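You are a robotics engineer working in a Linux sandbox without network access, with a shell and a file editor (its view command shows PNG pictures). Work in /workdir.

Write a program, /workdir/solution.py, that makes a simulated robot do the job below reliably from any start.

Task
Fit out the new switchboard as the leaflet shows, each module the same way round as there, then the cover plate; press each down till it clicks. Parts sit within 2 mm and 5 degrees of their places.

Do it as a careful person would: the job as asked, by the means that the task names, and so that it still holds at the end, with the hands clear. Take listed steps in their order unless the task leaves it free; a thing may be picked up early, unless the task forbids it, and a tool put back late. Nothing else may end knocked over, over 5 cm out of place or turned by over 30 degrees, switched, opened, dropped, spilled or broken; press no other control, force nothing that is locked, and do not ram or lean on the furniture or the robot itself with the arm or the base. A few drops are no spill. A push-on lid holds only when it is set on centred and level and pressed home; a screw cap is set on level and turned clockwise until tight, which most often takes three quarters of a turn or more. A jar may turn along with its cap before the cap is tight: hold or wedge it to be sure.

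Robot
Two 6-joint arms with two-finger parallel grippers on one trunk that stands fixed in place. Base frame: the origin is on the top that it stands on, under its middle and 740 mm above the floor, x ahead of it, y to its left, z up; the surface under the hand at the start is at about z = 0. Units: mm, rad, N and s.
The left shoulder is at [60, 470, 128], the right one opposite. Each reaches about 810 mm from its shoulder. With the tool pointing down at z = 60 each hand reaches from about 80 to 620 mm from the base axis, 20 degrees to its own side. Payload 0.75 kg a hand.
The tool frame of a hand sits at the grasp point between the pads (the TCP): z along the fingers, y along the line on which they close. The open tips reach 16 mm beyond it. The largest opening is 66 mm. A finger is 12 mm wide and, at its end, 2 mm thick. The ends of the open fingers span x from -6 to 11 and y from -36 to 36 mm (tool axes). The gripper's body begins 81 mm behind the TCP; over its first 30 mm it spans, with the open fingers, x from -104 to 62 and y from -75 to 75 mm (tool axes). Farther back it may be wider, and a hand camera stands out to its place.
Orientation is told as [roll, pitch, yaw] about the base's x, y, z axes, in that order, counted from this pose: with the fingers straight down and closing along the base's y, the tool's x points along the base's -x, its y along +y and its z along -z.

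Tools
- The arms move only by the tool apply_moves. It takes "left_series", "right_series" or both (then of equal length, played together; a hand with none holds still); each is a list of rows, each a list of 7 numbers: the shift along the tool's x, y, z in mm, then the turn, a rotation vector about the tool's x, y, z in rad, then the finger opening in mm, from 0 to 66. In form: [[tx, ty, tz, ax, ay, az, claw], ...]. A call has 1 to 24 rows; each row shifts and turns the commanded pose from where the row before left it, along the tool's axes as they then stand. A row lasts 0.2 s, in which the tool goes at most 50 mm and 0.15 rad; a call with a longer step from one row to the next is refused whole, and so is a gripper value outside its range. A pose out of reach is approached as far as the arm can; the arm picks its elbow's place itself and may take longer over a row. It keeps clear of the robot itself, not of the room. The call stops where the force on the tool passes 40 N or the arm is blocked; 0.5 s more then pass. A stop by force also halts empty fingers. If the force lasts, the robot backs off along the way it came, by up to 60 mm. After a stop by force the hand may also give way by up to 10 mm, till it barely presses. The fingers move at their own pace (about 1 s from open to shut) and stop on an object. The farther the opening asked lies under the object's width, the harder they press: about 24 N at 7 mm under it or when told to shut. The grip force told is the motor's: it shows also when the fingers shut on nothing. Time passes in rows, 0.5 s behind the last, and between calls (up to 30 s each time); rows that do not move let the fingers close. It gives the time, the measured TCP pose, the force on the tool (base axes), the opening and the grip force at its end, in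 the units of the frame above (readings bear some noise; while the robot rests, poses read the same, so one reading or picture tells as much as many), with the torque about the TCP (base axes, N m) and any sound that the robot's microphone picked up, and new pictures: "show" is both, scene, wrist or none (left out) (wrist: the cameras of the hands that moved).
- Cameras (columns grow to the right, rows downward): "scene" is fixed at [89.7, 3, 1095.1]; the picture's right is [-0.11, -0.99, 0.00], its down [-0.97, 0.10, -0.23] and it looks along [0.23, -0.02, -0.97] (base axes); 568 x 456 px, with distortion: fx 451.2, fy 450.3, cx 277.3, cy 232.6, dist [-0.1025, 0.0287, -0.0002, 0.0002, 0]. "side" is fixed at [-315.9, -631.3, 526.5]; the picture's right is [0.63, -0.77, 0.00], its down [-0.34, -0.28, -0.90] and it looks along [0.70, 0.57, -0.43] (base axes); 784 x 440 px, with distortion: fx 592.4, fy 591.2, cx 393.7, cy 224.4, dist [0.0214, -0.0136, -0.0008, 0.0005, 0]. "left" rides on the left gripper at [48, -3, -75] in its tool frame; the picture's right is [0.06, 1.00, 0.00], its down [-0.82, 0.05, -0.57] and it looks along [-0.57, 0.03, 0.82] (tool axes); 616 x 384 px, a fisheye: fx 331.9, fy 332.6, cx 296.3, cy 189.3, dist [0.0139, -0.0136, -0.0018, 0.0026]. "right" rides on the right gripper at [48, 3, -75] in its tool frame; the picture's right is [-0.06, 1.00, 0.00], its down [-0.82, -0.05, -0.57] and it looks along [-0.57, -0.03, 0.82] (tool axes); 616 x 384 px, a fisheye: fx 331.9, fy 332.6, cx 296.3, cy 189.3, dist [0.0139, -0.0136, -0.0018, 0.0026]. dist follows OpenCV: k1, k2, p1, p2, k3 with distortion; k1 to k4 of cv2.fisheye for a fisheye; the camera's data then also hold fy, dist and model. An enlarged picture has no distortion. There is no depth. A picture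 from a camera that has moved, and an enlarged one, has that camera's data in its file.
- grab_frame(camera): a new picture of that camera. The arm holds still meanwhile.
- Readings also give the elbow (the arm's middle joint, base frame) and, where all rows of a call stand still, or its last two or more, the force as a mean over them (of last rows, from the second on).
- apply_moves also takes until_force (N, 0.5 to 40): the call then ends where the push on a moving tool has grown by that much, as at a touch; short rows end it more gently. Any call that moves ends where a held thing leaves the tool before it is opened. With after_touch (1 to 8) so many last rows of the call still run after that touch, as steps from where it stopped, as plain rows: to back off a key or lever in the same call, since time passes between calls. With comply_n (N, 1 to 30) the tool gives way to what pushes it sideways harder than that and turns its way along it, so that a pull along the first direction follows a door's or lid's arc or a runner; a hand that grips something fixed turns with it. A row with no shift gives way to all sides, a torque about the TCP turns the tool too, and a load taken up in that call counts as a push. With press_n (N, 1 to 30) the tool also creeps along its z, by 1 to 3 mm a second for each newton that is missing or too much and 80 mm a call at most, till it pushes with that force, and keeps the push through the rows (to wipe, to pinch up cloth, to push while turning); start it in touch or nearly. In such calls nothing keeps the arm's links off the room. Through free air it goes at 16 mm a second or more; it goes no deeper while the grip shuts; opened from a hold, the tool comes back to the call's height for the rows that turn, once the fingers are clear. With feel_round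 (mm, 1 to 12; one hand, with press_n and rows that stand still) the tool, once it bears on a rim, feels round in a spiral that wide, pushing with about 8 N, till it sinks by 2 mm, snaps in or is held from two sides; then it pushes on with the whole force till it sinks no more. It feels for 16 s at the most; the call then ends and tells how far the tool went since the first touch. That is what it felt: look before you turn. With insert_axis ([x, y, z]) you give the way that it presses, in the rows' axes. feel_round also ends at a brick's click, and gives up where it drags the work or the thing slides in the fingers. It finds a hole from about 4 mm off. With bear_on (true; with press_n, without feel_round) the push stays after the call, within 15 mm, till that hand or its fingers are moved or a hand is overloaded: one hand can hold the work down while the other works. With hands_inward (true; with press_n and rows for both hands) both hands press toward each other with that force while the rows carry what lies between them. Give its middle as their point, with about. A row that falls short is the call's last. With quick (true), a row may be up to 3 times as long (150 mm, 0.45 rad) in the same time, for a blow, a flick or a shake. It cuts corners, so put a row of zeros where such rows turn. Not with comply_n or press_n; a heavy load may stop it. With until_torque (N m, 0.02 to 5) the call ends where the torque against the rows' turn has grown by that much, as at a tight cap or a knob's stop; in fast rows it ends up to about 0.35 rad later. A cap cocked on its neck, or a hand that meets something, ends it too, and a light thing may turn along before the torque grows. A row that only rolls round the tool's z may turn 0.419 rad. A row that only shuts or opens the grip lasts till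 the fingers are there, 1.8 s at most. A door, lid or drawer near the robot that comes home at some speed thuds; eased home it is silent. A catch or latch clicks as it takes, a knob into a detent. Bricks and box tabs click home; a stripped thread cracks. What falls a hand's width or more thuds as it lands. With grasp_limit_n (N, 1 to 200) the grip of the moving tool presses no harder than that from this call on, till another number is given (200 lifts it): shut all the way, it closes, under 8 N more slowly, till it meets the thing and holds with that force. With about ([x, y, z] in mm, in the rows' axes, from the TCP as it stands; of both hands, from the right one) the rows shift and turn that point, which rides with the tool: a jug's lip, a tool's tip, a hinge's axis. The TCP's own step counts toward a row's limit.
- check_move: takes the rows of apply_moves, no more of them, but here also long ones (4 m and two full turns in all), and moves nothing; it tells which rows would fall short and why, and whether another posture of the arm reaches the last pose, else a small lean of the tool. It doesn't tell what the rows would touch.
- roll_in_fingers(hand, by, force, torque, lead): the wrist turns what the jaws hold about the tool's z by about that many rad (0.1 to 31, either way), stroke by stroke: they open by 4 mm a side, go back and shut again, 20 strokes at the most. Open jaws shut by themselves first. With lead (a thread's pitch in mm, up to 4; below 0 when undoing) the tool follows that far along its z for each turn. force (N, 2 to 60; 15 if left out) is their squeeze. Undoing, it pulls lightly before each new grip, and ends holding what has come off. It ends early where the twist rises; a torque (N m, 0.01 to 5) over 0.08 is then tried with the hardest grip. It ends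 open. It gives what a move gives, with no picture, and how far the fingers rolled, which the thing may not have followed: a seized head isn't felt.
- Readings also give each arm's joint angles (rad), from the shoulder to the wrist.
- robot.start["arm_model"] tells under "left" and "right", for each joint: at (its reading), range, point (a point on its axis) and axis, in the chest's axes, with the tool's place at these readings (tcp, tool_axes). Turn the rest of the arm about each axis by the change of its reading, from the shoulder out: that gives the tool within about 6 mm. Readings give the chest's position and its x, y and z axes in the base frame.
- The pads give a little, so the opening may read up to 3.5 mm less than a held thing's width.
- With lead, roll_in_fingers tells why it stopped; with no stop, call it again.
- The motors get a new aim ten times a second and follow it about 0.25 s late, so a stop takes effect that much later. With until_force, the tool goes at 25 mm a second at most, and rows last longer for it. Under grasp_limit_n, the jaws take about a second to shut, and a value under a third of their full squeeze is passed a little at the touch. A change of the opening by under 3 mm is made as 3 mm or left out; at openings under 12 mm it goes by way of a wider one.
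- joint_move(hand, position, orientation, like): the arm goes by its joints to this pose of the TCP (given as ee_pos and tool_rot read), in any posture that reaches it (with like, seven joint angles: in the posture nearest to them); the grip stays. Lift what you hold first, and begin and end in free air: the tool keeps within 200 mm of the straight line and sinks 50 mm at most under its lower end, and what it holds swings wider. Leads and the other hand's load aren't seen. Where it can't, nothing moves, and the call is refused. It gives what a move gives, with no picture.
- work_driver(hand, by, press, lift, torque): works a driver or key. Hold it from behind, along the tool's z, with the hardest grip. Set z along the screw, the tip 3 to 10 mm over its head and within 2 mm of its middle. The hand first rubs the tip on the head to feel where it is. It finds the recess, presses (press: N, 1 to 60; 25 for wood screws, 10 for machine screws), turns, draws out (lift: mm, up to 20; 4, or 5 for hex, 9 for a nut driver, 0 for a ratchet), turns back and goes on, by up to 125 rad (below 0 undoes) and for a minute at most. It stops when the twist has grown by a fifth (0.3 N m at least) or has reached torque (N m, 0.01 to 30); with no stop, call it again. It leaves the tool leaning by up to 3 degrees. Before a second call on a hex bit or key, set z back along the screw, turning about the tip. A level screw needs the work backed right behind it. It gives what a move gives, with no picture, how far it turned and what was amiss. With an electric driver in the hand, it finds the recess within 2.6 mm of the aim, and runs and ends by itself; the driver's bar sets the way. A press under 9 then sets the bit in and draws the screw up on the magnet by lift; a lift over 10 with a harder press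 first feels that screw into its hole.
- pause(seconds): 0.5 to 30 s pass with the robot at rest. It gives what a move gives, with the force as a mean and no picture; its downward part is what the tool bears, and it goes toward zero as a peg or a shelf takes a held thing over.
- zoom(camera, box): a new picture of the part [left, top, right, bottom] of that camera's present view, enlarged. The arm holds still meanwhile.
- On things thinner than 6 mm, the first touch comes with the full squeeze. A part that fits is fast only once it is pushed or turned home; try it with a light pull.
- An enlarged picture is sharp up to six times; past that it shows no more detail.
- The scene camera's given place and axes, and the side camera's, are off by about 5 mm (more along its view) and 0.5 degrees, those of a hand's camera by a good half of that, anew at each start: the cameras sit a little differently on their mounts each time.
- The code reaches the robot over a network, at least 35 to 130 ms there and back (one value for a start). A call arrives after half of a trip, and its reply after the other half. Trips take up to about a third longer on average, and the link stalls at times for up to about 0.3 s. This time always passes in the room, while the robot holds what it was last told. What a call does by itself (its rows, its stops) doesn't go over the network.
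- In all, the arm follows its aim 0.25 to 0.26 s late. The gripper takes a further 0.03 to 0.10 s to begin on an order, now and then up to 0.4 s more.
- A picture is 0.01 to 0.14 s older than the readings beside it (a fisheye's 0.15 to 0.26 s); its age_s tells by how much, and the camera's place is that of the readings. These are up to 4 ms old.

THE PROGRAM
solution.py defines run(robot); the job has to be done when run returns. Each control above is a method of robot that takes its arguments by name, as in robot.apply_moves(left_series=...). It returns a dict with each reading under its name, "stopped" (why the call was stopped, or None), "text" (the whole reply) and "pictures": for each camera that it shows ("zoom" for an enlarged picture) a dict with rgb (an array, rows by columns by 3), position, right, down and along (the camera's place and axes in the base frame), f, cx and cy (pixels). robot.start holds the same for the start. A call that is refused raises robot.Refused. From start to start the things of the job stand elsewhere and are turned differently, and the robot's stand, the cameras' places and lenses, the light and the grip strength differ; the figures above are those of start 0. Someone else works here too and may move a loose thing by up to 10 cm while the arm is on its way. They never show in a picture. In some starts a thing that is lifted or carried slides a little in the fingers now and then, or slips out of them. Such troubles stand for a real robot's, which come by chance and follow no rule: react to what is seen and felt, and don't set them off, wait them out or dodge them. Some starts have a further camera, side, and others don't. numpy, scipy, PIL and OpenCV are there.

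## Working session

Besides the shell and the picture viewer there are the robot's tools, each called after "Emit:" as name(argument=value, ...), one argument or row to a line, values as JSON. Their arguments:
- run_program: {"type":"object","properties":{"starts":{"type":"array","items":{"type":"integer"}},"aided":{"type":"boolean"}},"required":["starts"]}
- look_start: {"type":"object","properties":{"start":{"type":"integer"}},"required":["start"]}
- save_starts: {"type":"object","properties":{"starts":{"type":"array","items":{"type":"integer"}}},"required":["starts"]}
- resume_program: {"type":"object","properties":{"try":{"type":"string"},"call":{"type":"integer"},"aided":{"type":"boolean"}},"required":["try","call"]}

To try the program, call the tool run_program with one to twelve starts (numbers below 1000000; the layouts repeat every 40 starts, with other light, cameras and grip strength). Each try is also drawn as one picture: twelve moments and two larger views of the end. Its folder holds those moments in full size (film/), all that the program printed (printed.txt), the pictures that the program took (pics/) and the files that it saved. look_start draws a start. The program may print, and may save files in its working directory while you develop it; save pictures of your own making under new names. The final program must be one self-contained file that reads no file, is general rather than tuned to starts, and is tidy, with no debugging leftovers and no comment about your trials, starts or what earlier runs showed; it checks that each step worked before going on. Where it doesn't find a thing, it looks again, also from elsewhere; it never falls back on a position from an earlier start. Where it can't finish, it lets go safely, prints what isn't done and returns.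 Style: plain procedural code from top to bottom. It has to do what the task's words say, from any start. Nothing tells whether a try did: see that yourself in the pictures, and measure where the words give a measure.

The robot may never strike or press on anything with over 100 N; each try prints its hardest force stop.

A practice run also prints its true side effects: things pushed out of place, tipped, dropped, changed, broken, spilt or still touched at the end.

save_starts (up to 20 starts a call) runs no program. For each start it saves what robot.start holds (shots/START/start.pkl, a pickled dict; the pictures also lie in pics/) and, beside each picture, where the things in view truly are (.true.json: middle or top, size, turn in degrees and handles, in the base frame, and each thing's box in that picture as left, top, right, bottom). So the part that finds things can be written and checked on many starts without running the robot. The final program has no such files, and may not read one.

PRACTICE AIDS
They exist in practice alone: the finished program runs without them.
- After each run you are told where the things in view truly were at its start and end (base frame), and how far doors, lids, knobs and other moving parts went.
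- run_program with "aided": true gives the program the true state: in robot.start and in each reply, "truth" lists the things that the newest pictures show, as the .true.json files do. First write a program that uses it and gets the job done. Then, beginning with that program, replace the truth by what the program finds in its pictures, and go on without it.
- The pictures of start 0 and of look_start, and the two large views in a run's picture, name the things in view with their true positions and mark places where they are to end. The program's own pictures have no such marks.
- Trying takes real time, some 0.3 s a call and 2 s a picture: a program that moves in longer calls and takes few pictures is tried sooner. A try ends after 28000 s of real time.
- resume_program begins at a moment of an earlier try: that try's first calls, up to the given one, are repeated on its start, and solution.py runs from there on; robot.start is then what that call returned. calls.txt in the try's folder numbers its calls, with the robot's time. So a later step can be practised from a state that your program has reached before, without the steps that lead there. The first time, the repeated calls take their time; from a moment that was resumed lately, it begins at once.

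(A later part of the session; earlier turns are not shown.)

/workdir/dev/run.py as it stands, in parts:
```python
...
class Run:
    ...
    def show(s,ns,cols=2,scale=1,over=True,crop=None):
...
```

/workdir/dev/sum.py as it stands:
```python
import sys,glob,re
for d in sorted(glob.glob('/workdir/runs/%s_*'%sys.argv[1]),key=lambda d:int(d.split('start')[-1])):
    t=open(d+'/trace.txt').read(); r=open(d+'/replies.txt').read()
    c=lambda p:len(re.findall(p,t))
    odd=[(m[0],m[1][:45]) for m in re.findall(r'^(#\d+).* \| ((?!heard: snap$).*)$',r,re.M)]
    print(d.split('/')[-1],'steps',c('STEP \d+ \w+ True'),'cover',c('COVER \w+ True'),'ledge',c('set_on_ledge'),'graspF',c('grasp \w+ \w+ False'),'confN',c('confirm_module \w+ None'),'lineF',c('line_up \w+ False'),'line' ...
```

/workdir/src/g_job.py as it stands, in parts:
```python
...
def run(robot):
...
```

Emit:
run_program(
  starts=[54,55,56,57,58,59,60,61,62,63,64,115],
)

```text
start 54: the program ran to its end; ended at 468 s after 429 calls; force stops 0; side effects: none; picture: runs/025_start54/film.png
truly, at the start (base frame, mm): switchboard box middle [259.0, 3.0, 24.0], turned -180.0 degrees; white switch module middle [344.0, 436.0, 20.0], turned -102.0 degrees; white switch module middle [226.0, 296.0, 20.0], turned -102.0 degrees; white switch module middle [322.0, 332.0, 20.0], turned -102.0 degrees; white switch module middle [260.0, 454.0, 20.0], turned -102.0 degrees; fan regulator module middle [213.0, 238.0, 24.0], turned -102.0 degrees; pilot lamp module middle [333.0, 384.0, 19.0], turned -102.0 degrees; red switch module middle [238.0, 350.0, 20.0], turned -102.0 degrees; socket module middle [297.0, 220.0, 18.0], turned -102.0 degrees; charger module middle [310.0, 278.0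, 18.0], turned -102.0 degrees; blank module middle [249.0, 402.0, 18.0], turned -102.0 degrees; cover plate middle [240.0, -385.0, 22.0], turned 115.0 degrees; module tray middle [278.0, 332.0, 6.0], turned -102.0 degrees; cover tray middle [262.0, -289.0, 9.0], turned -84.0 degrees; folded yellow baby t-shirt middle [170.0, -705.0, 30.0], turned -89.0 degrees; folded yellow baby t-shirt middle [178.0, -702.0, 10.0], turned -91.0 degrees
truly, at the end (base frame, mm): switchboard box middle [259.0, 3.0, 24.0], turned -180.0 degrees; white switch module middle [270.0, -24.0, 45.0], turned -180.0 degrees; white switch module middle [247.0, -24.0, 45.0], turned -180.0 degrees; white switch module middle [317.0, -24.0, 45.0], turned -180.0 degrees; white switch module middle [294.0, -24.0, 45.0], turned -180.0 degrees; fan regulator module middle [212.0, -24.0, 49.0], turned -180.0 degrees; pilot lamp module middle [317.0, 42.0, 44.0], turned -180.0 degrees; red switch module middle [294.0, 42.0, 45.0], turned -180.0 degrees; socket module middle [259.0, 42.0, 43.0], turned -180.0 degrees; charger module middle [223.0, 42.0, 43.0], turned -180.0 degrees; blank module middle [200.0, 42.0, 43.0], turned -180.0 degrees; cover plate middle [259.0, 9.0, 51.0], turned -180.0 degrees; module tray middle [278.0, 332.0, 6.0], turned -102.0 degrees; cover tray middle [259.0, -291.0, 9.0], turned -85.0 degrees; folded yellow baby t-shirt middle [170.0, -705.0, 30.0], turned -89.0 degrees; folded yellow baby t-shirt middle [178.0, -702.0, 10.0], turned -91.0 degrees

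start 55: the program ran to its end; ended at 515 s after 437 calls; force stops 0; side effects: none; picture: runs/025_start55/film.png
truly, at the start (base frame, mm): switchboard box middle [286.0, 20.0, 24.0], turned 130.0 degrees; white switch module middle [396.0, 440.0, 20.0], turned -98.0 degrees; white switch module middle [287.0, 293.0, 20.0], turned -98.0 degrees; white switch module middle [380.0, 335.0, 20.0], turned -98.0 degrees; white switch module middle [311.0, 453.0, 20.0], turned -98.0 degrees; fan regulator module middle [279.0, 234.0, 24.0], turned -98.0 degrees; pilot lamp module middle [388.0, 388.0, 19.0], turned -98.0 degrees; red switch module middle [295.0, 348.0, 20.0], turned -98.0 degrees; socket module middle [364.0, 222.0, 18.0], turned -98.0 degrees; charger module middle [372.0, 281.0, 18.0], turned -98.0 degrees; blank module middle [303.0, 400.0, 18.0], turned -98.0 degrees; cover plate middle [299.0, -343.0, 20.0], turned 65.0 degrees; cover tray middle [300.0, -292.0, 9.0], turned -80.0 degrees; module tray middle [337.0, 333.0, 6.0], turned -98.0 degrees; folded yellow baby t-shirt middle [220.0, -705.0, 30.0], turned -89.0 degrees; folded yellow baby t-shirt middle [228.0, -702.0, 10.0], turned -91.0 degrees
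truly, at the end (base frame, mm): switchboard box middle [286.0, 20.0, 24.0], turned 130.0 degrees; white switch module middle [289.0, -24.0, 45.0], turned 130.0 degrees; white switch module middle [273.0, -6.0, 45.0], turned 130.0 degrees; white switch module middle [304.0, -42.0, 45.0], turned 130.0 degrees; white switch module middle [258.0, 12.0, 45.0], turned 130.0 degrees; fan regulator module middle [236.0, 39.0, 49.0], turned 130.0 degrees; pilot lamp module middle [354.0, 0.0, 44.0], turned 130.0 degrees; red switch module middle [339.0, 18.0, 45.0], turned 130.0 degrees; socket module middle [316.0, 45.0, 43.0], turned 130.0 degrees; charger module middle [294.0, 72.0, 43.0], turned 130.0 degrees; blank module middle [278.0, 90.0, 43.0], turned 130.0 degrees; cover plate middle [291.0, 24.0, 51.0], turned 130.0 degrees; module tray middle [337.0, 333.0, 6.0], turned -98.0 degrees; cover tray middle [301.0, -292.0, 9.0], turned -80.0 degrees; folded yellow baby t-shirt middle [220.0, -705.0, 30.0], turned -89.0 degrees; folded yellow baby t-shirt middle [228.0, -702.0, 10.0], turned -91.0 degrees

start 56: the program ran to its end; ended at 685 s after 602 calls; force stops 0; side effects: none; picture: runs/025_start56/film.png
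truly, at the start (base frame, mm): switchboard box middle [312.0, -38.0, 24.0], turned -156.0 degrees; white switch module middle [424.0, 402.0, 20.0], turned -88.0 degrees; white switch module middle [344.0, 238.0, 20.0], turned -88.0 degrees; white switch module middle [428.0, 296.0, 20.0], turned -88.0 degrees; white switch module middle [338.0, 399.0, 20.0], turned -88.0 degrees; fan regulator module middle [346.0, 178.0, 24.0], turned -88.0 degrees; pilot lamp module middle [426.0, 349.0, 19.0], turned -88.0 degrees; red switch module middle [342.0, 293.0, 20.0], turned -88.0 degrees; socket module middle [432.0, 181.0, 18.0], turned -88.0 degrees; charger module middle [430.0, 241.0, 18.0], turned -88.0 degrees; blank module middle [340.0, 346.0, 18.0], turned -88.0 degrees; cover plate middle [386.0, -409.0, 18.0], turned 9.0 degrees; module tray middle [385.0, 286.0, 6.0], turned -88.0 degrees; switchboard leaflet middle [624.0, 36.0, 133.0], turned -92.0 degrees; cover tray middle [321.0, -362.0, 9.0], turned -87.0 degrees
truly, at the end (base frame, mm): switchboard box middle [312.0, -38.0, 24.0], turned -156.0 degrees; white switch module middle [334.0, -58.0, 45.0], turned -156.0 degrees; white switch module middle [377.0, -39.0, 45.0], turned -156.0 degrees; white switch module middle [356.0, -49.0, 45.0], turned -156.0 degrees; white switch module middle [313.0, -68.0, 45.0], turned -157.0 degrees; fan regulator module middle [280.0, -82.0, 49.0], turned -156.0 degrees; pilot lamp module middle [351.0, 21.0, 44.0], turned -157.0 degrees; red switch module middle [329.0, 12.0, 45.0], turned -156.0 degrees; socket module middle [297.0, -3.0, 43.0], turned -156.0 degrees; charger module middle [264.0, -17.0, 43.0], turned -156.0 degrees; blank module middle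 [243.0, -26.0, 43.0], turned -156.0 degrees; cover plate middle [310.0, -33.0, 51.0], turned -156.0 degrees; cover tray middle [321.0, -362.0, 9.0], turned -87.0 degrees; module tray middle [386.0, 286.0, 6.0], turned -88.0 degrees; folded yellow baby t-shirt middle [270.0, -755.0, 30.0], turned -89.0 degrees; folded yellow baby t-shirt middle [278.0, -752.0, 10.0], turned -91.0 degrees

start 57: the program ran to its end; ended at 524 s after 444 calls; force stops 0; side effects: none; picture: runs/025_start57/film.png
truly, at the start (base frame, mm): switchboard box middle [235.0, -22.0, 24.0], turned -149.0 degrees; white switch module middle [430.0, 389.0, 20.0], turned -88.0 degrees; white switch module middle [349.0, 225.0, 20.0], turned -88.0 degrees; white switch module middle [434.0, 283.0, 20.0], turned -88.0 degrees; white switch module middle [344.0, 386.0, 20.0], turned -88.0 degrees; fan regulator module middle [351.0, 165.0, 24.0], turned -88.0 degrees; pilot lamp module middle [432.0, 336.0, 19.0], turned -88.0 degrees; red switch module middle [348.0, 280.0, 20.0], turned -88.0 degrees; socket module middle [437.0, 168.0, 18.0], turned -88.0 degrees; charger module middle [435.0, 228.0, 18.0], turned -88.0 degrees; blank module middle [346.0, 333.0, 18.0], turned -88.0 degrees; cover plate middle [232.0, -294.0, 18.0], turned -40.0 degrees; cover tray middle [307.0, -339.0, 9.0], turned -109.0 degrees; module tray middle [391.0, 272.0, 6.0], turned -88.0 degrees; folded yellow baby t-shirt middle [270.0, -755.0, 30.0], turned -89.0 degrees; folded yellow baby t-shirt middle [278.0, -752.0, 10.0], turned -91.0 degrees
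truly, at the end (base frame, mm): switchboard box middle [235.0, -23.0, 24.0], turned -149.0 degrees; white switch module middle [279.0, -28.0, 45.0], turned -149.0 degrees; white switch module middle [299.0, -16.0, 45.0], turned -150.0 degrees; white switch module middle [258.0, -40.0, 45.0], turned -149.0 degrees; white switch module middle [238.0, -52.0, 45.0], turned -149.0 degrees; fan regulator module middle [208.0, -70.0, 49.0], turned -149.0 degrees; pilot lamp module middle [265.0, 41.0, 44.0], turned -149.0 degrees; red switch module middle [245.0, 29.0, 45.0], turned -149.0 degrees; socket module middle [215.0, 11.0, 43.0], turned -149.0 degrees; charger module middle [184.0, -7.0, 43.0], turned -150.0 degrees; blank module middle [164.0, -19.0, 43.0], turned -149.0 degrees; cover plate middle [232.0, -17.0, 51.0], turned 31.0 degrees; cover tray middle [309.0, -337.0, 9.0], turned -109.0 degrees; module tray middle [391.0, 272.0, 6.0], turned -88.0 degrees; folded yellow baby t-shirt middle [270.0, -755.0, 30.0], turned -89.0 degrees; folded yellow baby t-shirt middle [278.0, -752.0, 10.0], turned -91.0 degrees

start 58: the program ran to its end; ended at 696 s after 589 calls; force stops 1, the hardest at 43 N; side effects: none; picture: runs/025_start58/film.png
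truly, at the start (base frame, mm): switchboard box middle [275.0, 59.0, 24.0], turned -11.0 degrees; white switch module middle [303.0, 454.0, 20.0], turned -85.0 degrees; white switch module middle [231.0, 286.0, 20.0], turned -85.0 degrees; white switch module middle [312.0, 349.0, 20.0], turned -85.0 degrees; white switch module middle [217.0, 446.0, 20.0], turned -85.0 degrees; fan regulator module middle [237.0, 226.0, 24.0], turned -85.0 degrees; pilot lamp module middle [307.0, 401.0, 19.0], turned -85.0 degrees; red switch module middle [227.0, 341.0, 20.0], turned -85.0 degrees; socket module middle [322.0, 234.0, 18.0], turned -85.0 degrees; charger module middle [317.0, 294.0, 18.0], turned -85.0 degrees; blank module middle [222.0, 394.0, 18.0], turned -85.0 degrees; cover plate middle [223.0, -304.0, 19.0], turned -155.0 degrees; module tray middle [270.0, 336.0, 6.0], turned -85.0 degrees; cover tray middle [243.0, -255.0, 9.0], turned -93.0 degrees; folded yellow baby t-shirt middle [170.0, -705.0, 30.0], turned -89.0 degrees; folded yellow baby t-shirt middle [178.0, -702.0, 10.0], turned -91.0 degrees
truly, at the end (base frame, mm): switchboard box middle [275.0, 59.0, 24.0], turned -11.0 degrees; white switch module middle [292.0, 83.0, 45.0], turned -11.0 degrees; white switch module middle [245.0, 92.0, 45.0], turned -10.0 degrees; white switch module middle [222.0, 96.0, 45.0], turned -10.0 degrees; white switch module middle [269.0, 88.0, 45.0], turned -10.0 degrees; fan regulator module middle [326.0, 77.0, 49.0], turned -11.0 degrees; pilot lamp module middle [210.0, 31.0, 44.0], turned -11.0 degrees; red switch module middle [233.0, 27.0, 45.0], turned -11.0 degrees; socket module middle [268.0, 21.0, 43.0], turned -11.0 degrees; charger module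 middle [303.0, 14.0, 43.0], turned -11.0 degrees; blank module middle [326.0, 10.0, 43.0], turned -11.0 degrees; cover plate middle [274.0, 53.0, 51.0], turned 169.0 degrees; module tray middle [270.0, 336.0, 6.0], turned -85.0 degrees; cover tray middle [243.0, -255.0, 9.0], turned -93.0 degrees; folded yellow baby t-shirt middle [170.0, -705.0, 30.0], turned -89.0 degrees; folded yellow baby t-shirt middle [178.0, -702.0, 10.0], turned -91.0 degrees

start 59: the program ran to its end; ended at 636 s after 562 calls; force stops 0; side effects: none; picture: runs/025_start59/film.png
truly, at the start (base frame, mm): switchboard box middle [314.0, 18.0, 24.0], turned -10.0 degrees; white switch module middle [398.0, 409.0, 20.0], turned -93.0 degrees; white switch module middle [304.0, 252.0, 20.0], turned -93.0 degrees; white switch module middle [393.0, 303.0, 20.0], turned -93.0 degrees; white switch module middle [312.0, 413.0, 20.0], turned -93.0 degrees; fan regulator module middle [301.0, 192.0, 24.0], turned -93.0 degrees; pilot lamp module middle [395.0, 356.0, 19.0], turned -93.0 degrees; red switch module middle [307.0, 307.0, 20.0], turned -93.0 degrees; socket module middle [387.0, 188.0, 18.0], turned -93.0 degrees; charger module middle [390.0, 248.0, 18.0], turned -93.0 degrees; blank module middle [310.0, 360.0, 18.0], turned -93.0 degrees; cover plate middle [396.0, -326.0, 18.0], turned -166.0 degrees; switchboard leaflet middle [577.0, 43.0, 133.0], turned -91.0 degrees; module tray middle [349.0, 296.0, 6.0], turned -93.0 degrees; cover tray middle [320.0, -263.0, 9.0], turned -91.0 degrees
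truly, at the end (base frame, mm): switchboard box middle [314.0, 19.0, 24.0], turned -11.0 degrees; white switch module middle [331.0, 43.0, 45.0], turned -11.0 degrees; white switch module middle [261.0, 56.0, 45.0], turned -10.0 degrees; white switch module middle [285.0, 52.0, 45.0], turned -11.0 degrees; white switch module middle [308.0, 48.0, 45.0], turned -10.0 degrees; fan regulator module middle [365.0, 37.0, 49.0], turned -11.0 degrees; pilot lamp module middle [249.0, -9.0, 44.0], turned -11.0 degrees; red switch module middle [273.0, -13.0, 45.0], turned -11.0 degrees; socket module middle [307.0, -19.0, 43.0], turned -10.0 degrees; charger module middle [342.0, -26.0, 43.0], turned -11.0 degrees; blank module middle [365.0, -30.0, 43.0], turned -11.0 degrees; cover plate middle [313.0, 13.0, 52.0], turned 170.0 degrees; module tray middle [349.0, 296.0, 6.0], turned -93.0 degrees; cover tray middle [320.0, -263.0, 9.0], turned -91.0 degrees; folded yellow baby t-shirt middle [220.0, -705.0, 30.0], turned -89.0 degrees; folded yellow baby t-shirt middle [228.0, -702.0, 10.0], turned -91.0 degrees
Not done: the cover plate is not fitted

start 60: the program ran to its end; ended at 534 s after 452 calls; force stops 0; side effects: none; picture: runs/025_start60/film.png
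truly, at the start (base frame, mm): switchboard box middle [373.0, -19.0, 24.0], turned 172.0 degrees; white switch module middle [417.0, 400.0, 20.0], turned -89.0 degrees; white switch module middle [334.0, 237.0, 20.0], turned -89.0 degrees; white switch module middle [419.0, 294.0, 20.0], turned -89.0 degrees; white switch module middle [331.0, 398.0, 20.0], turned -89.0 degrees; fan regulator module middle [335.0, 177.0, 24.0], turned -89.0 degrees; pilot lamp module middle [418.0, 347.0, 19.0], turned -89.0 degrees; red switch module middle [333.0, 292.0, 20.0], turned -89.0 degrees; socket module middle [421.0, 179.0, 18.0], turned -89.0 degrees; charger module middle [420.0, 239.0, 18.0], turned -89.0 degrees; blank module middle [332.0, 345.0, 18.0], turned -89.0 degrees; cover plate middle [310.0, -312.0, 22.0], turned -128.0 degrees; module tray middle [376.0, 284.0, 6.0], turned -89.0 degrees; switchboard leaflet middle [627.0, 33.0, 133.0], turned -92.0 degrees; cover tray middle [337.0, -308.0, 9.0], turned -106.0 degrees
truly, at the end (base frame, mm): switchboard box middle [373.0, -19.0, 24.0], turned 172.0 degrees; white switch module middle [404.0, -51.0, 45.0], turned 172.0 degrees; white switch module middle [427.0, -54.0, 45.0], turned 172.0 degrees; white switch module middle [381.0, -48.0, 45.0], turned 172.0 degrees; white switch module middle [358.0, -44.0, 45.0], turned 172.0 degrees; fan regulator module middle [323.0, -40.0, 49.0], turned 172.0 degrees; pilot lamp module middle [436.0, 12.0, 44.0], turned 172.0 degrees; red switch module middle [413.0, 15.0, 45.0], turned 172.0 degrees; socket module middle [378.0, 19.0, 43.0], turned 172.0 degrees; charger module middle [343.0, 24.0, 43.0], turned 172.0 degrees; blank module middle [320.0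, 27.0, 43.0], turned 172.0 degrees; cover plate middle [374.0, -13.0, 51.0], turned 172.0 degrees; cover tray middle [337.0, -308.0, 9.0], turned -106.0 degrees; module tray middle [376.0, 284.0, 6.0], turned -89.0 degrees; folded yellow baby t-shirt middle [270.0, -755.0, 30.0], turned -89.0 degrees; folded yellow baby t-shirt middle [278.0, -752.0, 10.0], turned -91.0 degrees

start 61: the program ran to its end; ended at 585 s after 515 calls; force stops 0; side effects: none; picture: runs/025_start61/film.png
truly, at the start (base frame, mm): switchboard box middle [368.0, -45.0, 24.0], turned 91.0 degrees; white switch module middle [450.0, 377.0, 20.0], turned -91.0 degrees; white switch module middle [362.0, 217.0, 20.0], turned -91.0 degrees; white switch module middle [449.0, 271.0, 20.0], turned -91.0 degrees; white switch module middle [364.0, 378.0, 20.0], turned -91.0 degrees; fan regulator module middle [362.0, 157.0, 24.0], turned -91.0 degrees; pilot lamp module middle [449.0, 324.0, 19.0], turned -91.0 degrees; red switch module middle [363.0, 272.0, 20.0], turned -91.0 degrees; socket module middle [447.0, 156.0, 18.0], turned -91.0 degrees; charger module middle [448.0, 216.0, 18.0], turned -91.0 degrees; blank module middle [363.0, 325.0, 18.0], turned -91.0 degrees; cover plate middle [285.0, -330.0, 21.0], turned 3.0 degrees; switchboard leaflet middle [632.0, -73.0, 133.0], turned -90.0 degrees; cover tray middle [336.0, -334.0, 9.0], turned -112.0 degrees; module tray middle [405.0, 263.0, 6.0], turned -91.0 degrees
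truly, at the end (base frame, mm): switchboard box middle [367.0, -45.0, 24.0], turned 91.0 degrees; white switch module middle [342.0, -104.0, 45.0], turned 91.0 degrees; white switch module middle [341.0, -57.0, 45.0], turned 91.0 degrees; white switch module middle [340.0, -34.0, 45.0], turned 91.0 degrees; white switch module middle [341.0, -81.0, 45.0], turned 91.0 degrees; fan regulator module middle [340.0, 1.0, 49.0], turned 91.0 degrees; pilot lamp module middle [408.0, -103.0, 44.0], turned 91.0 degrees; red switch module middle [407.0, -80.0, 45.0], turned 91.0 degrees; socket module middle [406.0, -44.0, 43.0], turned 91.0 degrees; charger module middle [406.0, -9.0, 43.0], turned 91.0 degrees; blank module middle [405.0, 14.0, 43.0], turned 91.0 degrees; cover plate middle [373.0, -45.0, 51.0], turned 91.0 degrees; cover tray middle [336.0, -334.0, 9.0], turned -112.0 degrees; module tray middle [405.0, 263.0, 6.0], turned -91.0 degrees; folded yellow baby t-shirt middle [270.0, -755.0, 30.0], turned -89.0 degrees; folded yellow baby t-shirt middle [278.0, -752.0, 10.0], turned -91.0 degrees

start 62: the program ran to its end; ended at 469 s after 428 calls; force stops 0; side effects: none; picture: runs/025_start62/film.png
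truly, at the start (base frame, mm): switchboard box middle [307.0, -23.0, 24.0], turned 164.0 degrees; white switch module middle [449.0, 396.0, 20.0], turned -101.0 degrees; white switch module middle [334.0, 254.0, 20.0], turned -101.0 degrees; white switch module middle [429.0, 291.0, 20.0], turned -101.0 degrees; white switch module middle [365.0, 412.0, 20.0], turned -101.0 degrees; fan regulator module middle [323.0, 195.0, 24.0], turned -101.0 degrees; pilot lamp module middle [439.0, 344.0, 19.0], turned -101.0 degrees; red switch module middle [345.0, 308.0, 20.0], turned -101.0 degrees; socket module middle [407.0, 179.0, 18.0], turned -101.0 degrees; charger module middle [419.0, 237.0, 18.0], turned -101.0 degrees; blank module middle [355.0, 360.0, 18.0], turned -101.0 degrees; cover plate middle [309.0, -404.0, 22.0], turned -162.0 degrees; module tray middle [385.0, 291.0, 6.0], turned -101.0 degrees; switchboard leaflet middle [629.0, -42.0, 133.0], turned -89.0 degrees; cover tray middle [336.0, -319.0, 9.0], turned -105.0 degrees
truly, at the end (base frame, mm): switchboard box middle [307.0, -24.0, 24.0], turned 164.0 degrees; white switch module middle [311.0, -53.0, 45.0], turned 164.0 degrees; white switch module middle [288.0, -46.0, 45.0], turned 164.0 degrees; white switch module middle [356.0, -66.0, 45.0], turned 164.0 degrees; white switch module middle [333.0, -59.0, 45.0], turned 164.0 degrees; fan regulator module middle [254.0, -36.0, 49.0], turned 164.0 degrees; pilot lamp module middle [374.0, -2.0, 44.0], turned 164.0 degrees; red switch module middle [352.0, 4.0, 45.0], turned 164.0 degrees; socket module middle [318.0, 14.0, 43.0], turned 164.0 degrees; charger module middle [284.0, 24.0, 43.0], turned 164.0 degrees; blank module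 middle [261.0, 30.0, 43.0], turned 164.0 degrees; cover plate middle [309.0, -18.0, 51.0], turned -16.0 degrees; cover tray middle [335.0, -321.0, 9.0], turned -105.0 degrees; module tray middle [385.0, 291.0, 6.0], turned -101.0 degrees; folded yellow baby t-shirt middle [270.0, -755.0, 30.0], turned -89.0 degrees; folded yellow baby t-shirt middle [278.0, -752.0, 10.0], turned -91.0 degrees

start 63: the program ran to its end; ended at 476 s after 429 calls; force stops 0; side effects: none; picture: runs/025_start63/film.png
truly, at the start (base frame, mm): switchboard box middle [326.0, -8.0, 24.0], turned -90.0 degrees; white switch module middle [419.0, 403.0, 20.0], turned -90.0 degrees; white switch module middle [333.0, 242.0, 20.0], turned -90.0 degrees; white switch module middle [419.0, 297.0, 20.0], turned -90.0 degrees; white switch module middle [333.0, 403.0, 20.0], turned -90.0 degrees; fan regulator module middle [333.0, 182.0, 24.0], turned -90.0 degrees; pilot lamp module middle [419.0, 350.0, 19.0], turned -90.0 degrees; red switch module middle [333.0, 297.0, 20.0], turned -90.0 degrees; socket module middle [419.0, 182.0, 18.0], turned -90.0 degrees; charger module middle [419.0, 242.0, 18.0], turned -90.0 degrees; blank module middle [333.0, 350.0, 18.0], turned -90.0 degrees; cover plate middle [252.0, -277.0, 19.0], turned 6.0 degrees; cover tray middle [301.0, -328.0, 9.0], turned -84.0 degrees; module tray middle [376.0, 288.0, 6.0], turned -90.0 degrees; folded yellow baby t-shirt middle [270.0, -755.0, 30.0], turned -89.0 degrees; folded yellow baby t-shirt middle [278.0, -752.0, 10.0], turned -91.0 degrees
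truly, at the end (base frame, mm): switchboard box middle [326.0, -8.0, 24.0], turned -90.0 degrees; white switch module middle [353.0, 4.0, 45.0], turned -90.0 degrees; white switch module middle [353.0, 51.0, 45.0], turned -90.0 degrees; white switch module middle [353.0, 27.0, 45.0], turned -90.0 degrees; white switch module middle [353.0, -20.0, 45.0], turned -90.0 degrees; fan regulator module middle [353.0, -55.0, 49.0], turned -90.0 degrees; pilot lamp module middle [287.0, 51.0, 44.0], turned -90.0 degrees; red switch module middle [287.0, 28.0, 45.0], turned -90.0 degrees; socket module middle [287.0, -8.0, 43.0], turned -90.0 degrees; charger module middle [287.0, -43.0, 43.0], turned -90.0 degrees; blank module middle [287.0, -66.0, 43.0], turned -90.0 degrees; cover plate middle [320.0, -8.0, 51.0], turned -90.0 degrees; cover tray middle [301.0, -328.0, 9.0], turned -84.0 degrees; module tray middle [376.0, 288.0, 6.0], turned -90.0 degrees; folded yellow baby t-shirt middle [270.0, -755.0, 30.0], turned -89.0 degrees; folded yellow baby t-shirt middle [278.0, -752.0, 10.0], turned -91.0 degrees

start 64: the program ran to its end; ended at 460 s after 448 calls; force stops 0; side effects: none; picture: runs/025_start64/film.png
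truly, at the start (base frame, mm): switchboard box middle [244.0, 23.0, 24.0], turned -106.0 degrees; white switch module middle [410.0, 451.0, 20.0], turned -82.0 degrees; white switch module middle [348.0, 280.0, 20.0], turned -82.0 degrees; white switch module middle [425.0, 347.0, 20.0], turned -82.0 degrees; white switch module middle [325.0, 439.0, 20.0], turned -82.0 degrees; fan regulator module middle [357.0, 220.0, 24.0], turned -82.0 degrees; pilot lamp module middle [418.0, 399.0, 19.0], turned -82.0 degrees; red switch module middle [340.0, 334.0, 20.0], turned -82.0 degrees; socket module middle [442.0, 233.0, 18.0], turned -82.0 degrees; charger module middle [433.0, 292.0, 18.0], turned -82.0 degrees; blank module middle [333.0, 387.0, 18.0], turned -82.0 degrees; cover plate middle [268.0, -351.0, 21.0], turned -159.0 degrees; cover tray middle [316.0, -272.0, 9.0], turned -89.0 degrees; folded yellow baby t-shirt middle [270.0, -705.0, 30.0], turned -89.0 degrees; folded yellow baby t-shirt middle [278.0, -702.0, 10.0], turned -91.0 degrees; module tray middle [384.0, 331.0, 6.0], turned -82.0 degrees
truly, at the end (base frame, mm): switchboard box middle [244.0, 23.0, 24.0], turned -106.0 degrees; white switch module middle [273.0, 27.0, 45.0], turned -107.0 degrees; white switch module middle [280.0, 49.0, 45.0], turned -106.0 degrees; white switch module middle [287.0, 72.0, 45.0], turned -106.0 degrees; white switch module middle [267.0, 4.0, 45.0], turned -106.0 degrees; fan regulator module middle [257.0, -30.0, 49.0], turned -106.0 degrees; pilot lamp module middle [223.0, 91.0, 44.0], turned -106.0 degrees; red switch module middle [217.0, 68.0, 45.0], turned -106.0 degrees; socket module middle [207.0, 34.0, 43.0], turned -106.0 degrees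; charger module middle [197.0, 0.0, 43.0], turned -106.0 degrees; blank module middle [190.0, -22.0, 43.0], turned -106.0 degrees; cover plate middle [238.0, 25.0, 51.0], turned -107.0 degrees; module tray middle [384.0, 331.0, 6.0], turned -82.0 degrees; cover tray middle [315.0, -266.0, 9.0], turned -90.0 degrees; folded yellow baby t-shirt middle [270.0, -705.0, 30.0], turned -89.0 degrees; folded yellow baby t-shirt middle [278.0, -702.0, 10.0], turned -91.0 degrees

start 115: the program ran to its end; ended at 490 s after 460 calls; force stops 0; side effects: none; picture: runs/025_start115/film.png
truly, at the start (base frame, mm): switchboard box middle [345.0, -5.0, 24.0], turned -168.0 degrees; white switch module middle [449.0, 392.0, 20.0], turned -93.0 degrees; white switch module middle [355.0, 236.0, 20.0], turned -93.0 degrees; white switch module middle [444.0, 286.0, 20.0], turned -93.0 degrees; white switch module middle [363.0, 396.0, 20.0], turned -93.0 degrees; fan regulator module middle [352.0, 176.0, 24.0], turned -93.0 degrees; pilot lamp module middle [446.0, 339.0, 19.0], turned -93.0 degrees; red switch module middle [358.0, 291.0, 20.0], turned -93.0 degrees; socket module middle [438.0, 172.0, 18.0], turned -93.0 degrees; charger module middle [441.0, 231.0, 18.0], turned -93.0 degrees; blank module middle [360.0, 343.0, 18.0], turned -93.0 degrees; cover plate middle [335.0, -335.0, 21.0], turned 66.0 degrees; cover tray middle [309.0, -272.0, 9.0], turned -103.0 degrees; module tray middle [400.0, 279.0, 6.0], turned -93.0 degrees; folded yellow baby t-shirt middle [270.0, -755.0, 30.0], turned -89.0 degrees; folded yellow baby t-shirt middle [278.0, -752.0, 10.0], turned -91.0 degrees
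truly, at the end (base frame, mm): switchboard box middle [345.0, -5.0, 24.0], turned -168.0 degrees; white switch module middle [362.0, -29.0, 45.0], turned -168.0 degrees; white switch module middle [408.0, -19.0, 45.0], turned -168.0 degrees; white switch module middle [385.0, -24.0, 45.0], turned -168.0 degrees; white switch module middle [340.0, -34.0, 45.0], turned -168.0 degrees; fan regulator module middle [305.0, -42.0, 49.0], turned -168.0 degrees; pilot lamp module middle [394.0, 45.0, 44.0], turned -168.0 degrees; red switch module middle [371.0, 40.0, 45.0], turned -167.0 degrees; socket module middle [337.0, 33.0, 43.0], turned -168.0 degrees; charger module middle [302.0, 25.0, 43.0], turned -168.0 degrees; blank module middle [279.0, 20.0, 43.0], turned -167.0 degrees; cover plate middle [344.0, 0.0, 51.0], turned -168.0 degrees; cover tray middle [309.0, -272.0, 9.0], turned -103.0 degrees; module tray middle [400.0, 280.0, 6.0], turned -93.0 degrees; folded yellow baby t-shirt middle [270.0, -755.0, 30.0], turned -89.0 degrees; folded yellow baby t-shirt middle [278.0, -752.0, 10.0], turned -91.0 degrees
```

```bash
cd /workdir && cp -r src dev/src_025; python3 -W ignore dev/sum.py 025; grep -v "   find\|   fit" runs/025_start59/trace.txt | sed -n '/STEP 9/,$p' | cut -c1-200
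```

```text
025_start54 steps 10 cover 1 ledge 0 graspF 0 confN 0 lineF 0 line 12 feed 10 press 11 calls 429 obsF 0 putback 0 []
025_start55 steps 10 cover 1 ledge 0 graspF 0 confN 0 lineF 0 line 12 feed 10 press 11 calls 437 obsF 0 putback 0 []
025_start56 steps 10 cover 1 ledge 5 graspF 0 confN 0 lineF 0 line 17 feed 10 press 11 calls 602 obsF 0 putback 0 []
025_start57 steps 10 cover 1 ledge 0 graspF 0 confN 0 lineF 0 line 12 feed 10 press 11 calls 444 obsF 0 putback 0 []
025_start58 steps 10 cover 1 ledge 1 graspF 0 confN 0 lineF 1 line 14 feed 10 press 11 calls 589 obsF 1 putback 3 [('#2', 'stopped in row 6 (right hand): the force on t')]
025_start59 steps 10 cover 0 ledge 0 graspF 7 confN 0 lineF 0 line 12 feed 10 press 10 calls 562 obsF 0 putback 0 []
025_start60 steps 10 cover 1 ledge 1 graspF 0 confN 0 lineF 0 line 13 feed 10 press 11 calls 452 obsF 0 putback 0 []
025_start61 steps 10 cover 1 ledge 2 graspF 1 confN 2 lineF 0 line 14 feed 10 press 11 calls 515 obsF 0 putback 0 [('#18', 'left hand out of reach, approached as far as ')]
025_start62 steps 10 cover 1 ledge 0 graspF 0 confN 0 lineF 0 line 12 feed 10 press 11 calls 428 obsF 0 putback 0 []
025_start63 steps 10 cover 1 ledge 0 graspF 0 confN 0 lineF 0 line 12 feed 10 press 11 calls 429 obsF 0 putback 0 []
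025_start64 steps 10 cover 1 ledge 0 graspF 0 confN 0 lineF 0 line 12 feed 10 press 11 calls 448 obsF 0 putback 0 []
025_start115 steps 10 cover 1 ledge 0 graspF 0 confN 0 lineF 0 line 12 feed 10 press 11 calls 460 obsF 0 putback 0 []
#394 fit_module STEP 9 left True
#394 press_loose left left F=8.0
#415 grasp right cover True gap 19.8 lean -7 held [-1.2 -0.  -5.8 -0.3 -7.4  0.1]
#421 hold_over 80.0 -> [-2.7 -1.5 75.1 -0.3 -0.6 -0.1] F=-4.1
#423 observe True held [-1.3 -0.  -5.9 -0.3 -7.   0.2] at [-2.2  3.3 75.7 -0.  -1.  -0.3]
#424 hold_over 40.0 -> [ 1.1  0.4 40.6 -0.4 -0.3 -0.1] F=0.7
#426 observe True held [-1.3 -0.  -6.  -0.3 -7.   0.1] at [-0.2  1.1 39.9 -0.1  0.   0.1]
#426 line_up right True F=1.0
#426 carry_cover right True F=1.0
#427 hold_over 19.0 -> [ 0.6  0.5 23.7  0.3  0.  -0.2] F=2.4
#429 observe True held [-1.4 -0.  -5.9 -0.3 -7.1  0.2] at [ 0.5  0.3 23.1  0.3  0.  -0.3]
#430 hold_over 19.0 -> [ 0.3  0.4 19.2  0.2  0.   0. ] F=2.3
#432 observe True held [-1.4 -0.  -5.9 -0.3 -7.1  0.2] at [ 0.5  0.2 19.   0.1  0.  -0. ]
#432 line_up right True F=1.9
#433 lay_cover right True F=0.4
#437 cover_height right None F=-3.8
#437 seat_cover right False F=-3.8
#453 grasp right cover False gap 36.7 lean -7 held None
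#466 grasp right cover False gap 36.7 lean 0 held None
#481 grasp right cover False gap 36.7 lean 0 held None
#503 grasp right cover False gap 36.4 lean 0 held None
#525 grasp right cover False gap 36.4 lean 0 held None
#541 grasp right cover False gap 36.7 lean 0 held None
#559 grasp right cover False gap 36.4 lean 0 held None
#559 fit_cover COVER right False
```

```bash
cd /workdir && grep -n "|" runs/025_start58/replies.txt | cut -c1-330 | grep -v "heard: snap$" | head -20; grep -n "heard" runs/025_start59/replies.txt | cut -c1-260
```

```text
2:#2 t=3.3 w=0.1+1.8 apply_moves right rows=12 claw=66 p=[344.0, -357.6, 292.3] rot=[0.005, -0.086, -0.231] F=[-3.9, -2.6, 5.6] gap=66.0 grip=0.0 q=[0.407, -0.206, 0.0, 1.585, -0.047, 1.691, 0.628] | stopped in row 6 (right hand): the force on the tool passed its limit at 43 N (the readings are from after the stop); the commande
87:#87 t=109.7 w=0.0+1.5 apply_moves left rows=1 claw=0 p=[262.1, 51.7, 75.8] rot=[-0.042, 0.0, -0.148] F=[0.1, -2.2, 15.7] gap=0.0 grip=26.0 q=[1.11, 0.417, 0.0, 1.503, 0.028, 1.187, 0.953] | heard: snap
125:#125 t=151.1 w=0.0+1.7 apply_moves left rows=1 claw=0 p=[282.8, 47.2, 75.6] rot=[-0.04, 0.004, -0.143] F=[1.4, -1.7, 10.5] gap=0.0 grip=24.0 q=[1.075, 0.463, 0.0, 1.429, 0.03, 1.22, 0.922] | heard: snap
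158:#158 t=189.5 w=0.0+1.5 apply_moves left rows=1 claw=0 p=[307.8, 42.9, 75.7] rot=[-0.042, 0.0, -0.145] F=[2.9, -3.0, 11.2] gap=0.0 grip=23.2 q=[1.035, 0.515, 0.0, 1.342, 0.028, 1.251, 0.88] | heard: snap
189:#189 t=226.4 w=0.0+1.5 apply_moves left rows=1 claw=0 p=[330.0, 38.5, 75.6] rot=[-0.045, 0.002, -0.152] F=[4.1, -3.7, 11.8] gap=0.0 grip=24.3 q=[1.0, 0.569, 0.0, 1.25, 0.033, 1.29, 0.84] | heard: snap
226:#226 t=267.1 w=0.0+1.6 apply_moves left rows=1 claw=0 p=[366.2, 35.3, 84.9] rot=[-0.051, -0.002, -0.153] F=[-1.9, 0.4, 13.9] gap=0.0 grip=22.6 q=[0.944, 0.646, 0.0, 1.084, 0.035, 1.375, 0.784] | heard: snap
259:#259 t=305.6 w=0.0+2.4 apply_moves left rows=1 claw=0 p=[247.6, -13.1, 76.3] rot=[-0.045, 0.014, -0.149] F=[2.2, -4.3, 12.6] gap=0.0 grip=24.1 q=[1.187, 0.604, 0.0, 1.187, 0.037, 1.319, 1.028] | heard: snap
295:#295 t=346.2 w=0.0+1.6 apply_moves left rows=1 claw=0 p=[271.7, -17.4, 75.8] rot=[-0.042, 0.009, -0.157] F=[0.9, -3.0, 16.2] gap=0.0 grip=25.3 q=[1.148, 0.658, 0.0, 1.094, 0.031, 1.361, 0.986] | heard: snap
326:#326 t=383.5 w=0.0+1.5 apply_moves left rows=1 claw=0 p=[312.4, -22.8, 74.6] rot=[-0.035, -0.121, -0.148] F=[1.2, -5.5, 11.6] gap=0.0 grip=16.6 q=[1.126, 0.696, 0.0, 1.033, -0.082, 1.316, 0.991] | heard: snap
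360:#360 t=427.8 w=0.0+1.9 apply_moves left rows=1 claw=0 p=[341.5, -31.9, 73.7] rot=[0.053, 0.135, 2.997] F=[4.2, -9.0, 10.7] gap=0.0 grip=22.8 q=[1.087, 0.777, 0.0, 0.892, -0.08, 1.353, -2.192] | heard: snap
393:#393 t=467.8 w=0.0+2.2 apply_moves left rows=1 claw=0 p=[366.0, -35.4, 74.9] rot=[-0.044, -0.252, -0.151] F=[2.1, -6.3, 13.3] gap=0.0 grip=24.7 q=[1.086, 0.787, 0.0, 0.88, -0.18, 1.292, 0.962] | heard: snap
```

```bash
cd /workdir && sed -n '/#432 line_up/,/#482/p' runs/025_start59/trace.txt | cut -c1-220; sed -n '430,455p' runs/025_start59/replies.txt | cut -c1-230; cat dev/run.py; python3 -W ignore -c "
exec(open('/workdir/dev/run.py').read()); R=Run('025_start59'); R.show([432,437,441,453-1],2,1.3)"
```

```text
#432 line_up right True F=1.9
#433 lay_cover right True F=0.4
#437    fit box10 0.83/m0.76/392 [314.4   6.6  47.4  -0.2   0.5 -10.3]
#437    fit cover 0.57/m0.21/56 [314.6   6.7  48.6   0.2   0.1 -10.2]
#437    fit cover 0.59/m0.23/60 [314.1   6.8  48.6   0.2  -0.  -10.1]
#437    fit cover 0.41/m0.23/60 [321.6   5.9  48.6  -0.6   0.2 -10.2]
#437    fit cover 0.50/m0.44/116 [326.3   4.7  48.9   0.1  -0.5 -10. ]
#437 cover_height right None F=-3.8
#437 seat_cover right False F=-3.8
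#441    find in 441 cover 0.88/m0.88/c1.00/257 [314.8   6.8  48.9  -0.1   0.2 -10.2] | 0.63/m0.63/c1.00/202 [327.2   4.6  48.8  -0.2   0.1 -10.2]
#441    find in 441 cover 0.88/m0.88/c1.00/257 [314.8   6.8  48.8  -0.1   0.2 -10.2]
#441    find in 441 cover 0.61/m0.61/c0.70/212 [340.3   2.1  48.8   0.1   0.1 -10.1]
#441    find in 441 cover 0.88/m0.88/c1.00/257 [314.8   6.8  48.8  -0.1   0.2 -10.2]
#441    find in 441 cover 0.61/m0.61/c1.00/207 [333.3   3.5  48.8  -0.1   0.1 -10.2]
#441    find in 441 cover 0.88/m0.88/c1.00/257 [314.8   6.8  48.8  -0.1   0.2 -10.2]
#441    find in 441 cover 0.88/m0.88/c1.00/257 [314.8   6.8  48.8  -0.1   0.2 -10.2]
#441    find in 441 cover 0.60/m0.60/c0.69/211 [340.3   2.1  48.8   0.1   0.1 -10.1]
#441    find in 441 cover 0.88/m0.88/c1.00/257 [314.8   6.8  48.8  -0.1   0.2 -10.2]
#441    find in 441 cover 0.61/m0.61/c1.00/207 [333.3   3.5  48.8  -0.1   0.1 -10.2]
#441    find in 441 cover 0.88/m0.88/c1.00/257 [314.8   6.8  48.8  -0.1   0.2 -10.2]
#441    find in 441 cover 0.88/m0.88/c1.00/257 [314.8   6.8  48.8  -0.1   0.2 -10.2]
#441    find in 441 cover 0.60/m0.60/c0.69/211 [340.3   2.1  48.8   0.1   0.1 -10.1]
#441    find in 441 cover 0.88/m0.88/c1.00/257 [314.8   6.8  48.8  -0.1   0.2 -10.2]
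#441    find in 441 cover 0.61/m0.61/c1.00/207 [333.3   3.5  48.8  -0.1   0.1 -10.2]
#441    find in 441 cover 0.88/m0.88/c1.00/257 [314.8   6.8  48.8  -0.1   0.2 -10.2]
#444    fit cover 0.79/m0.65/170 [315.    6.6  48.6  -0.1   0.2 -10.1]
#447    fit cover 0.75/m0.62/162 [315.5   6.6  48.7  -0.1   0.2 -10.2]
#450    fit cover 0.85/m0.69/182 [315.7   6.7  48.3  -0.1   0.4 -10.3]
#453 grasp right cover False gap 36.7 lean -7 held None
#457    find in 457 cover 0.92/m0.92/c0.94/273 [315.    7.5  48.9   0.1  -0.4 -10.1] | 0.60/m0.60/c0.93/204 [295.7  11.   48.8  -0.   -0.2 -10.1]
#460    fit cover 0.84/m0.71/187 [314.2   7.5  48.4   0.1  -0.4 -10.3]
#463    fit cover 0.93/m0.76/199 [313.6   7.5  48.4   0.3  -0.5 -10.3]
#466 grasp right cover False gap 36.7 lean 0 held None
#470    find in 470 cover 0.94/m0.94/c0.98/278 [314.9   7.6  48.7   0.2  -0.4 -10.1] | 0.62/m0.62/c0.93/207 [297.7  10.7  48.7   0.1  -0.3 -10.1]
#473    fit cover 0.97/m0.81/212 [314.    7.4  48.6   0.1  -0.4 -10.1]
#476    fit cover 0.91/m0.73/193 [314.2   7.6  48.4   0.1  -0.4 -10.2]
#479    fit cover 0.91/m0.73/190 [314.    7.6  48.3   0.2  -0.5 -10.4]
#481 grasp right cover False gap 36.7 lean 0 held None
#485    find in 485 cover 1.00/m1.00/c0.93/290 [314.2   7.5  48.9   0.2  -0.2 -10.1] | 0.67/m0.67/c0.91/219 [298.6  10.3  48.8   0.2  -0.1 -10.1]
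#488    fit cover 0.98/m0.83/218 [314.2   7.2  48.7   0.2  -0.4 -10.1]
#491    fit cover 0.95/m0.77/202 [314.    7.3  48.8   0.2  -0.4 -10.2]
#494    fit cover 0.99/m0.79/209 [314.3   7.2  48.8   0.1  -0.4 -10.2]
#497    fit cover 0.98/m0.80/209 [314.    7.3  48.7   0.2  -0.4 -10.1]
#500    fit cover 0.99/m0.80/209 [314.1   7.3  48.6   0.2  -0.4 -10.2]
#503 grasp right cover False gap 36.4 lean 0 held None
#507    find in 507 cover 1.00/m1.00/c0.91/297 [315.2   8.   49.    0.3  -0.2 -10.3] | 0.67/m0.67/c0.93/227 [296.9  11.3  48.9   0.3  -0.1 -10.3]
#510    fit cover 0.98/m0.82/214 [314.6   7.7  48.7   0.2  -0.4 -10.3]
#513    fit cover 0.98/m0.79/208 [314.1   7.6  48.5   0.2  -0.4 -10.3]
#516    fit cover 0.97/m0.79/206 [314.1   7.5  48.5   0.2  -0.4 -10.2]
#519    fit cover 0.97/m0.78/206 [314.    7.6  48.4   0.2  -0.4 -10.3]
#522    fit cover 0.97/m0.78/206 [314.2   7.6  48.4   0.1  -0.4 -10.2]
#525 grasp right cover False gap 36.4 lean 0 held None
#529    find in 529 cover 0.99/m0.99/c0.90/286 [315.    8.   48.8   0.2  -0.2 -10.3] | 0.66/m0.66/c0.88/216 [298.1  11.   48.8   0.3  -0.1 -10.3]
#532    fit cover 0.96/m0.81/212 [314.3   7.7  48.6   0.2  -0.4 -10.2]
#535    fit cover 0.97/m0.79/208 [314.2   7.7  48.4   0.2  -0.4 -10.5]
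#538    fit cover 0.98/m0.79/208 [314.    7.7  48.3   0.2  -0.4 -10.3]
#541 grasp right cover False gap 36.7 lean 0 held None
#545    find in 545 cover 1.00/m1.00/c0.90/297 [315.2   8.   48.9   0.1  -0.2 -10.3] | 0.68/m0.68/c0.95/232 [295.7  11.6  48.9   0.1  -0.1 -10.3]
#548    fit cover 0.98/m0.81/214 [314.1   7.8  48.5   0.2  -0.3 -10.3]
#551    fit cover 0.98/m0.80/210 [314.1   7.4  48.6   0.2  -0.3 -10.3]
#554    fit cover 0.94/m0.76/201 [314.2   7.7  48.6   0.2  -0.4 -10.3]
#557    fit cover 0.98/m0.79/207 [314.1   7.7  48.6   0.2  -0.4 -10.3]
#559 grasp right cover False gap 36.4 lean 0 held None
#559 fit_cover COVER right False
#430 t=506.0 w=0.2+1.6 apply_moves right rows=1 claw=0 p=[310.3, 14.2, 76.8] rot=[0.023, -0.091, -0.157] F=[0.7, 0.3, 2.3] gap=19.8 grip=33.1 q=[1.122, 0.7, 0.0, 1.016, -0.08, 1.379, 1.292]
#431 t=507.1 w=0.0+1.5 pause 
#432 t=None w=0.0+1.7 grab_frame right
#433 t=508.4 w=0.1+1.7 apply_moves right rows=1 claw=25 p=[310.2, 13.9, 75.6] rot=[0.019, -0.089, -0.157] F=[-2.2, -6.0, 0.4] gap=24.8 grip=0.1 q=[1.122, 0.702, 0.0, 1.018, -0.08, 1.379, 1.292]
#434 t=509.5 w=0.0+1.2 apply_moves right rows=2 claw=25 p=[310.0, 13.2, 98.3] rot=[0.005, -0.086, -0.154] F=[1.3, 2.5, -4.7] gap=24.8 grip=0.0 q=[1.124, 0.7, 0.0, 0.944, -0.08, 1.468, 1.283]
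#435 t=510.8 w=0.0+1.5 apply_moves right rows=1 claw=66 p=[308.6, 12.8, 113.1] rot=[0.007, -0.089, -0.15] F=[1.4, 2.3, -5.3] gap=65.9 grip=0.1 q=[1.126, 0.688, 0.0, 0.916, -0.082, 1.504, 1.278]
#436 t=512.0 w=0.0+1.1 pause 
#437 t=None w=0.0+1.8 grab_frame right
#438 t=513.1 w=0.1+1.1 apply_moves right rows=1 claw=66 p=[309.1, 13.7, 130.5] rot=[0.014, -0.091, -0.15] F=[0.1, -1.7, -3.4] gap=65.9 grip=0.1 q=[1.126, 0.686, 0.0, 0.862, -0.082, 1.553, 1.274]
#439 t=513.9 w=0.0+0.9 apply_moves right rows=1 claw=66 p=[310.1, 15.0, 151.7] rot=[0.028, -0.098, -0.15] F=[-1.8, -2.2, -4.3] gap=65.9 grip=0.1 q=[1.126, 0.684, 0.0, 0.796, -0.084, 1.606, 1.269]
#440 t=515.1 w=0.0+3.5 pause 
#441 t=None w=0.0+1.6 grab_frame right
#442 t=517.2 w=0.4+2.1 apply_moves right rows=5 claw=37 p=[312.0, 11.6, 85.9] rot=[0.021, -0.096, -0.154] F=[2.3, 5.6, 2.8] gap=37.1 grip=0.1 q=[1.121, 0.686, 0.0, 1.011, -0.086, 1.398, 1.285]
#443 t=518.4 w=0.0+1.0 pause 
#444 t=None w=0.0+2.2 grab_frame right
#445 t=519.8 w=0.0+1.1 apply_moves right rows=3 claw=37 p=[311.6, 14.8, 77.6] rot=[0.031, -0.1, -0.164] F=[1.3, 0.9, 4.5] gap=37.1 grip=0.1 q=[1.124, 0.695, 0.0, 1.026, -0.087, 1.365, 1.302]
#446 t=521.1 w=0.0+1.3 pause 
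#447 t=None w=0.0+1.8 grab_frame right
#448 t=522.3 w=0.0+1.3 apply_moves right rows=2 claw=37 p=[311.6, 15.5, 74.9] rot=[0.037, -0.101, -0.165] F=[1.8, 4.0, 12.9] gap=36.0 grip=0.1 q=[1.124, 0.693, 0.0, 1.035, -0.089, 1.351, 1.302]
#449 t=523.5 w=0.0+1.7 pause 
#450 t=None w=0.0+1.5 grab_frame right
#451 t=524.5 w=0.0+1.3 apply_moves right rows=1 claw=37 p=[311.6, 15.4, 75.1] rot=[0.037, -0.102, -0.162] F=[0.0, 1.3, 6.2] gap=36.4 grip=0.0 q=[1.124, 0.693, 0.0, 1.035, -0.089, 1.351, 1.3]
#452 t=525.9 w=0.0+1.8 apply_moves right rows=1 claw=0 p=[311.5, 17.1, 75.4] rot=[0.044, -0.105, -0.164] F=[0.4, 1.2, 1.5] gap=0.0 grip=23.9 q=[1.126, 0.693, 0.0, 1.035, -0.089, 1.344, 1.304]
#453 t=527.2 w=0.0+1.4 apply_moves right rows=1 claw=37 p=[312.6, 16.2, 75.3] rot=[0.044, -0.102, -0.166] F=[2.8, 5.6, 4.6] gap=36.7 grip=0.1 q=[1.124, 0.693, 0.0, 1.037, -0.087, 1.344, 1.302]
#454 t=528.4 w=0.0+1.4 apply_moves right rows=3 claw=66 p=[313.4, 16.2, 116.7] rot=[0.029, -0.101, -0.161] F=[1.1, 1.6, -4.9] gap=65.9 grip=0.0 q=[1.122, 0.688, 0.0, 0.904, -0.089, 1.492, 1.285]
#455 t=533.9 w=0.0+4.4 apply_moves right rows=24 claw=66 p=[305.7, 15.8, 148.0] rot=[-0.042, -0.03, 2.995] F=[-0.5, -0.5, 0.7] gap=65.9 grip=0.0 q=[1.087, 0.707, 0.0, 0.764, 0.042, 1.641, -1.904]
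exec(open('/workdir/dev/viz.py').read())
from PIL import Image
class Run:
        s.path=path if '/' in path else glob.glob(f'/workdir/runs/{path}*')[0]
        s.V,s.F=pickle.load(open(s.path+'/fits.pkl','rb'))
        s.files=dict(zip(s.V,sorted((f for f in glob.glob(s.path+'/pics/*.png') if '/000_' not in f),key=lambda f:int(f.split('/')[-1].split('_')[0]))))
    def view(s,n):
        d=s.V[n]; rgb=np.array(Image.open(s.files[n]).convert('RGB'))
        v=make_view(dict(d['cam'],rgb=rgb),d['pose']); mask_fingers(v,d['mount'],d['gap']); v['tool']=d['tool']; v['n']=n
        return v
    def part(s,name):
        return MODULES[name] if name in MODULES else COVER if name=='cover' else BOXES[int(name[3:])]
    def items(s,n):
        out={}
        for m,name,g,r in s.F:
            if m==n and (name not in out or r['count']>out[name]['count']): out[name]=r
        return [(s.part(k),r['pose']) for k,r in out.items()]
    def show(s,ns,cols=2,scale=1,over=True,crop=None):
        ims=[]
        for n in ns:
            im=draw(s.view(n),s.items(n) if over else [],scale=scale,mask=False)
            if crop: im=im[crop[1]*scale:crop[3]*scale,crop[0]*scale:crop[2]*scale].copy()
            cv2.putText(im,str(n),(5,18),0,0.6,(0,255,255),2); ims.append(im)
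        while len(ims)%cols: ims.append(0*ims[0])
        cv2.imwrite('/workdir/v/a.png',np.vstack([np.hstack(ims[i:i+cols]) for i in range(0,len(ims),cols)]))Traceback (most recent call last):
  File "<string>", line 2, in <module>
    exec(open('/workdir/dev/run.py').read()); R=Run('025_start59'); R.show([432,437,441,453-1],2,1.3)
                                                                    ~~~~~~^^^^^^^^^^^^^^^^^^^^^^^^^^^
  File "<string>", line 22, in show
  File "<string>", line 9, in view
KeyError: 452
```

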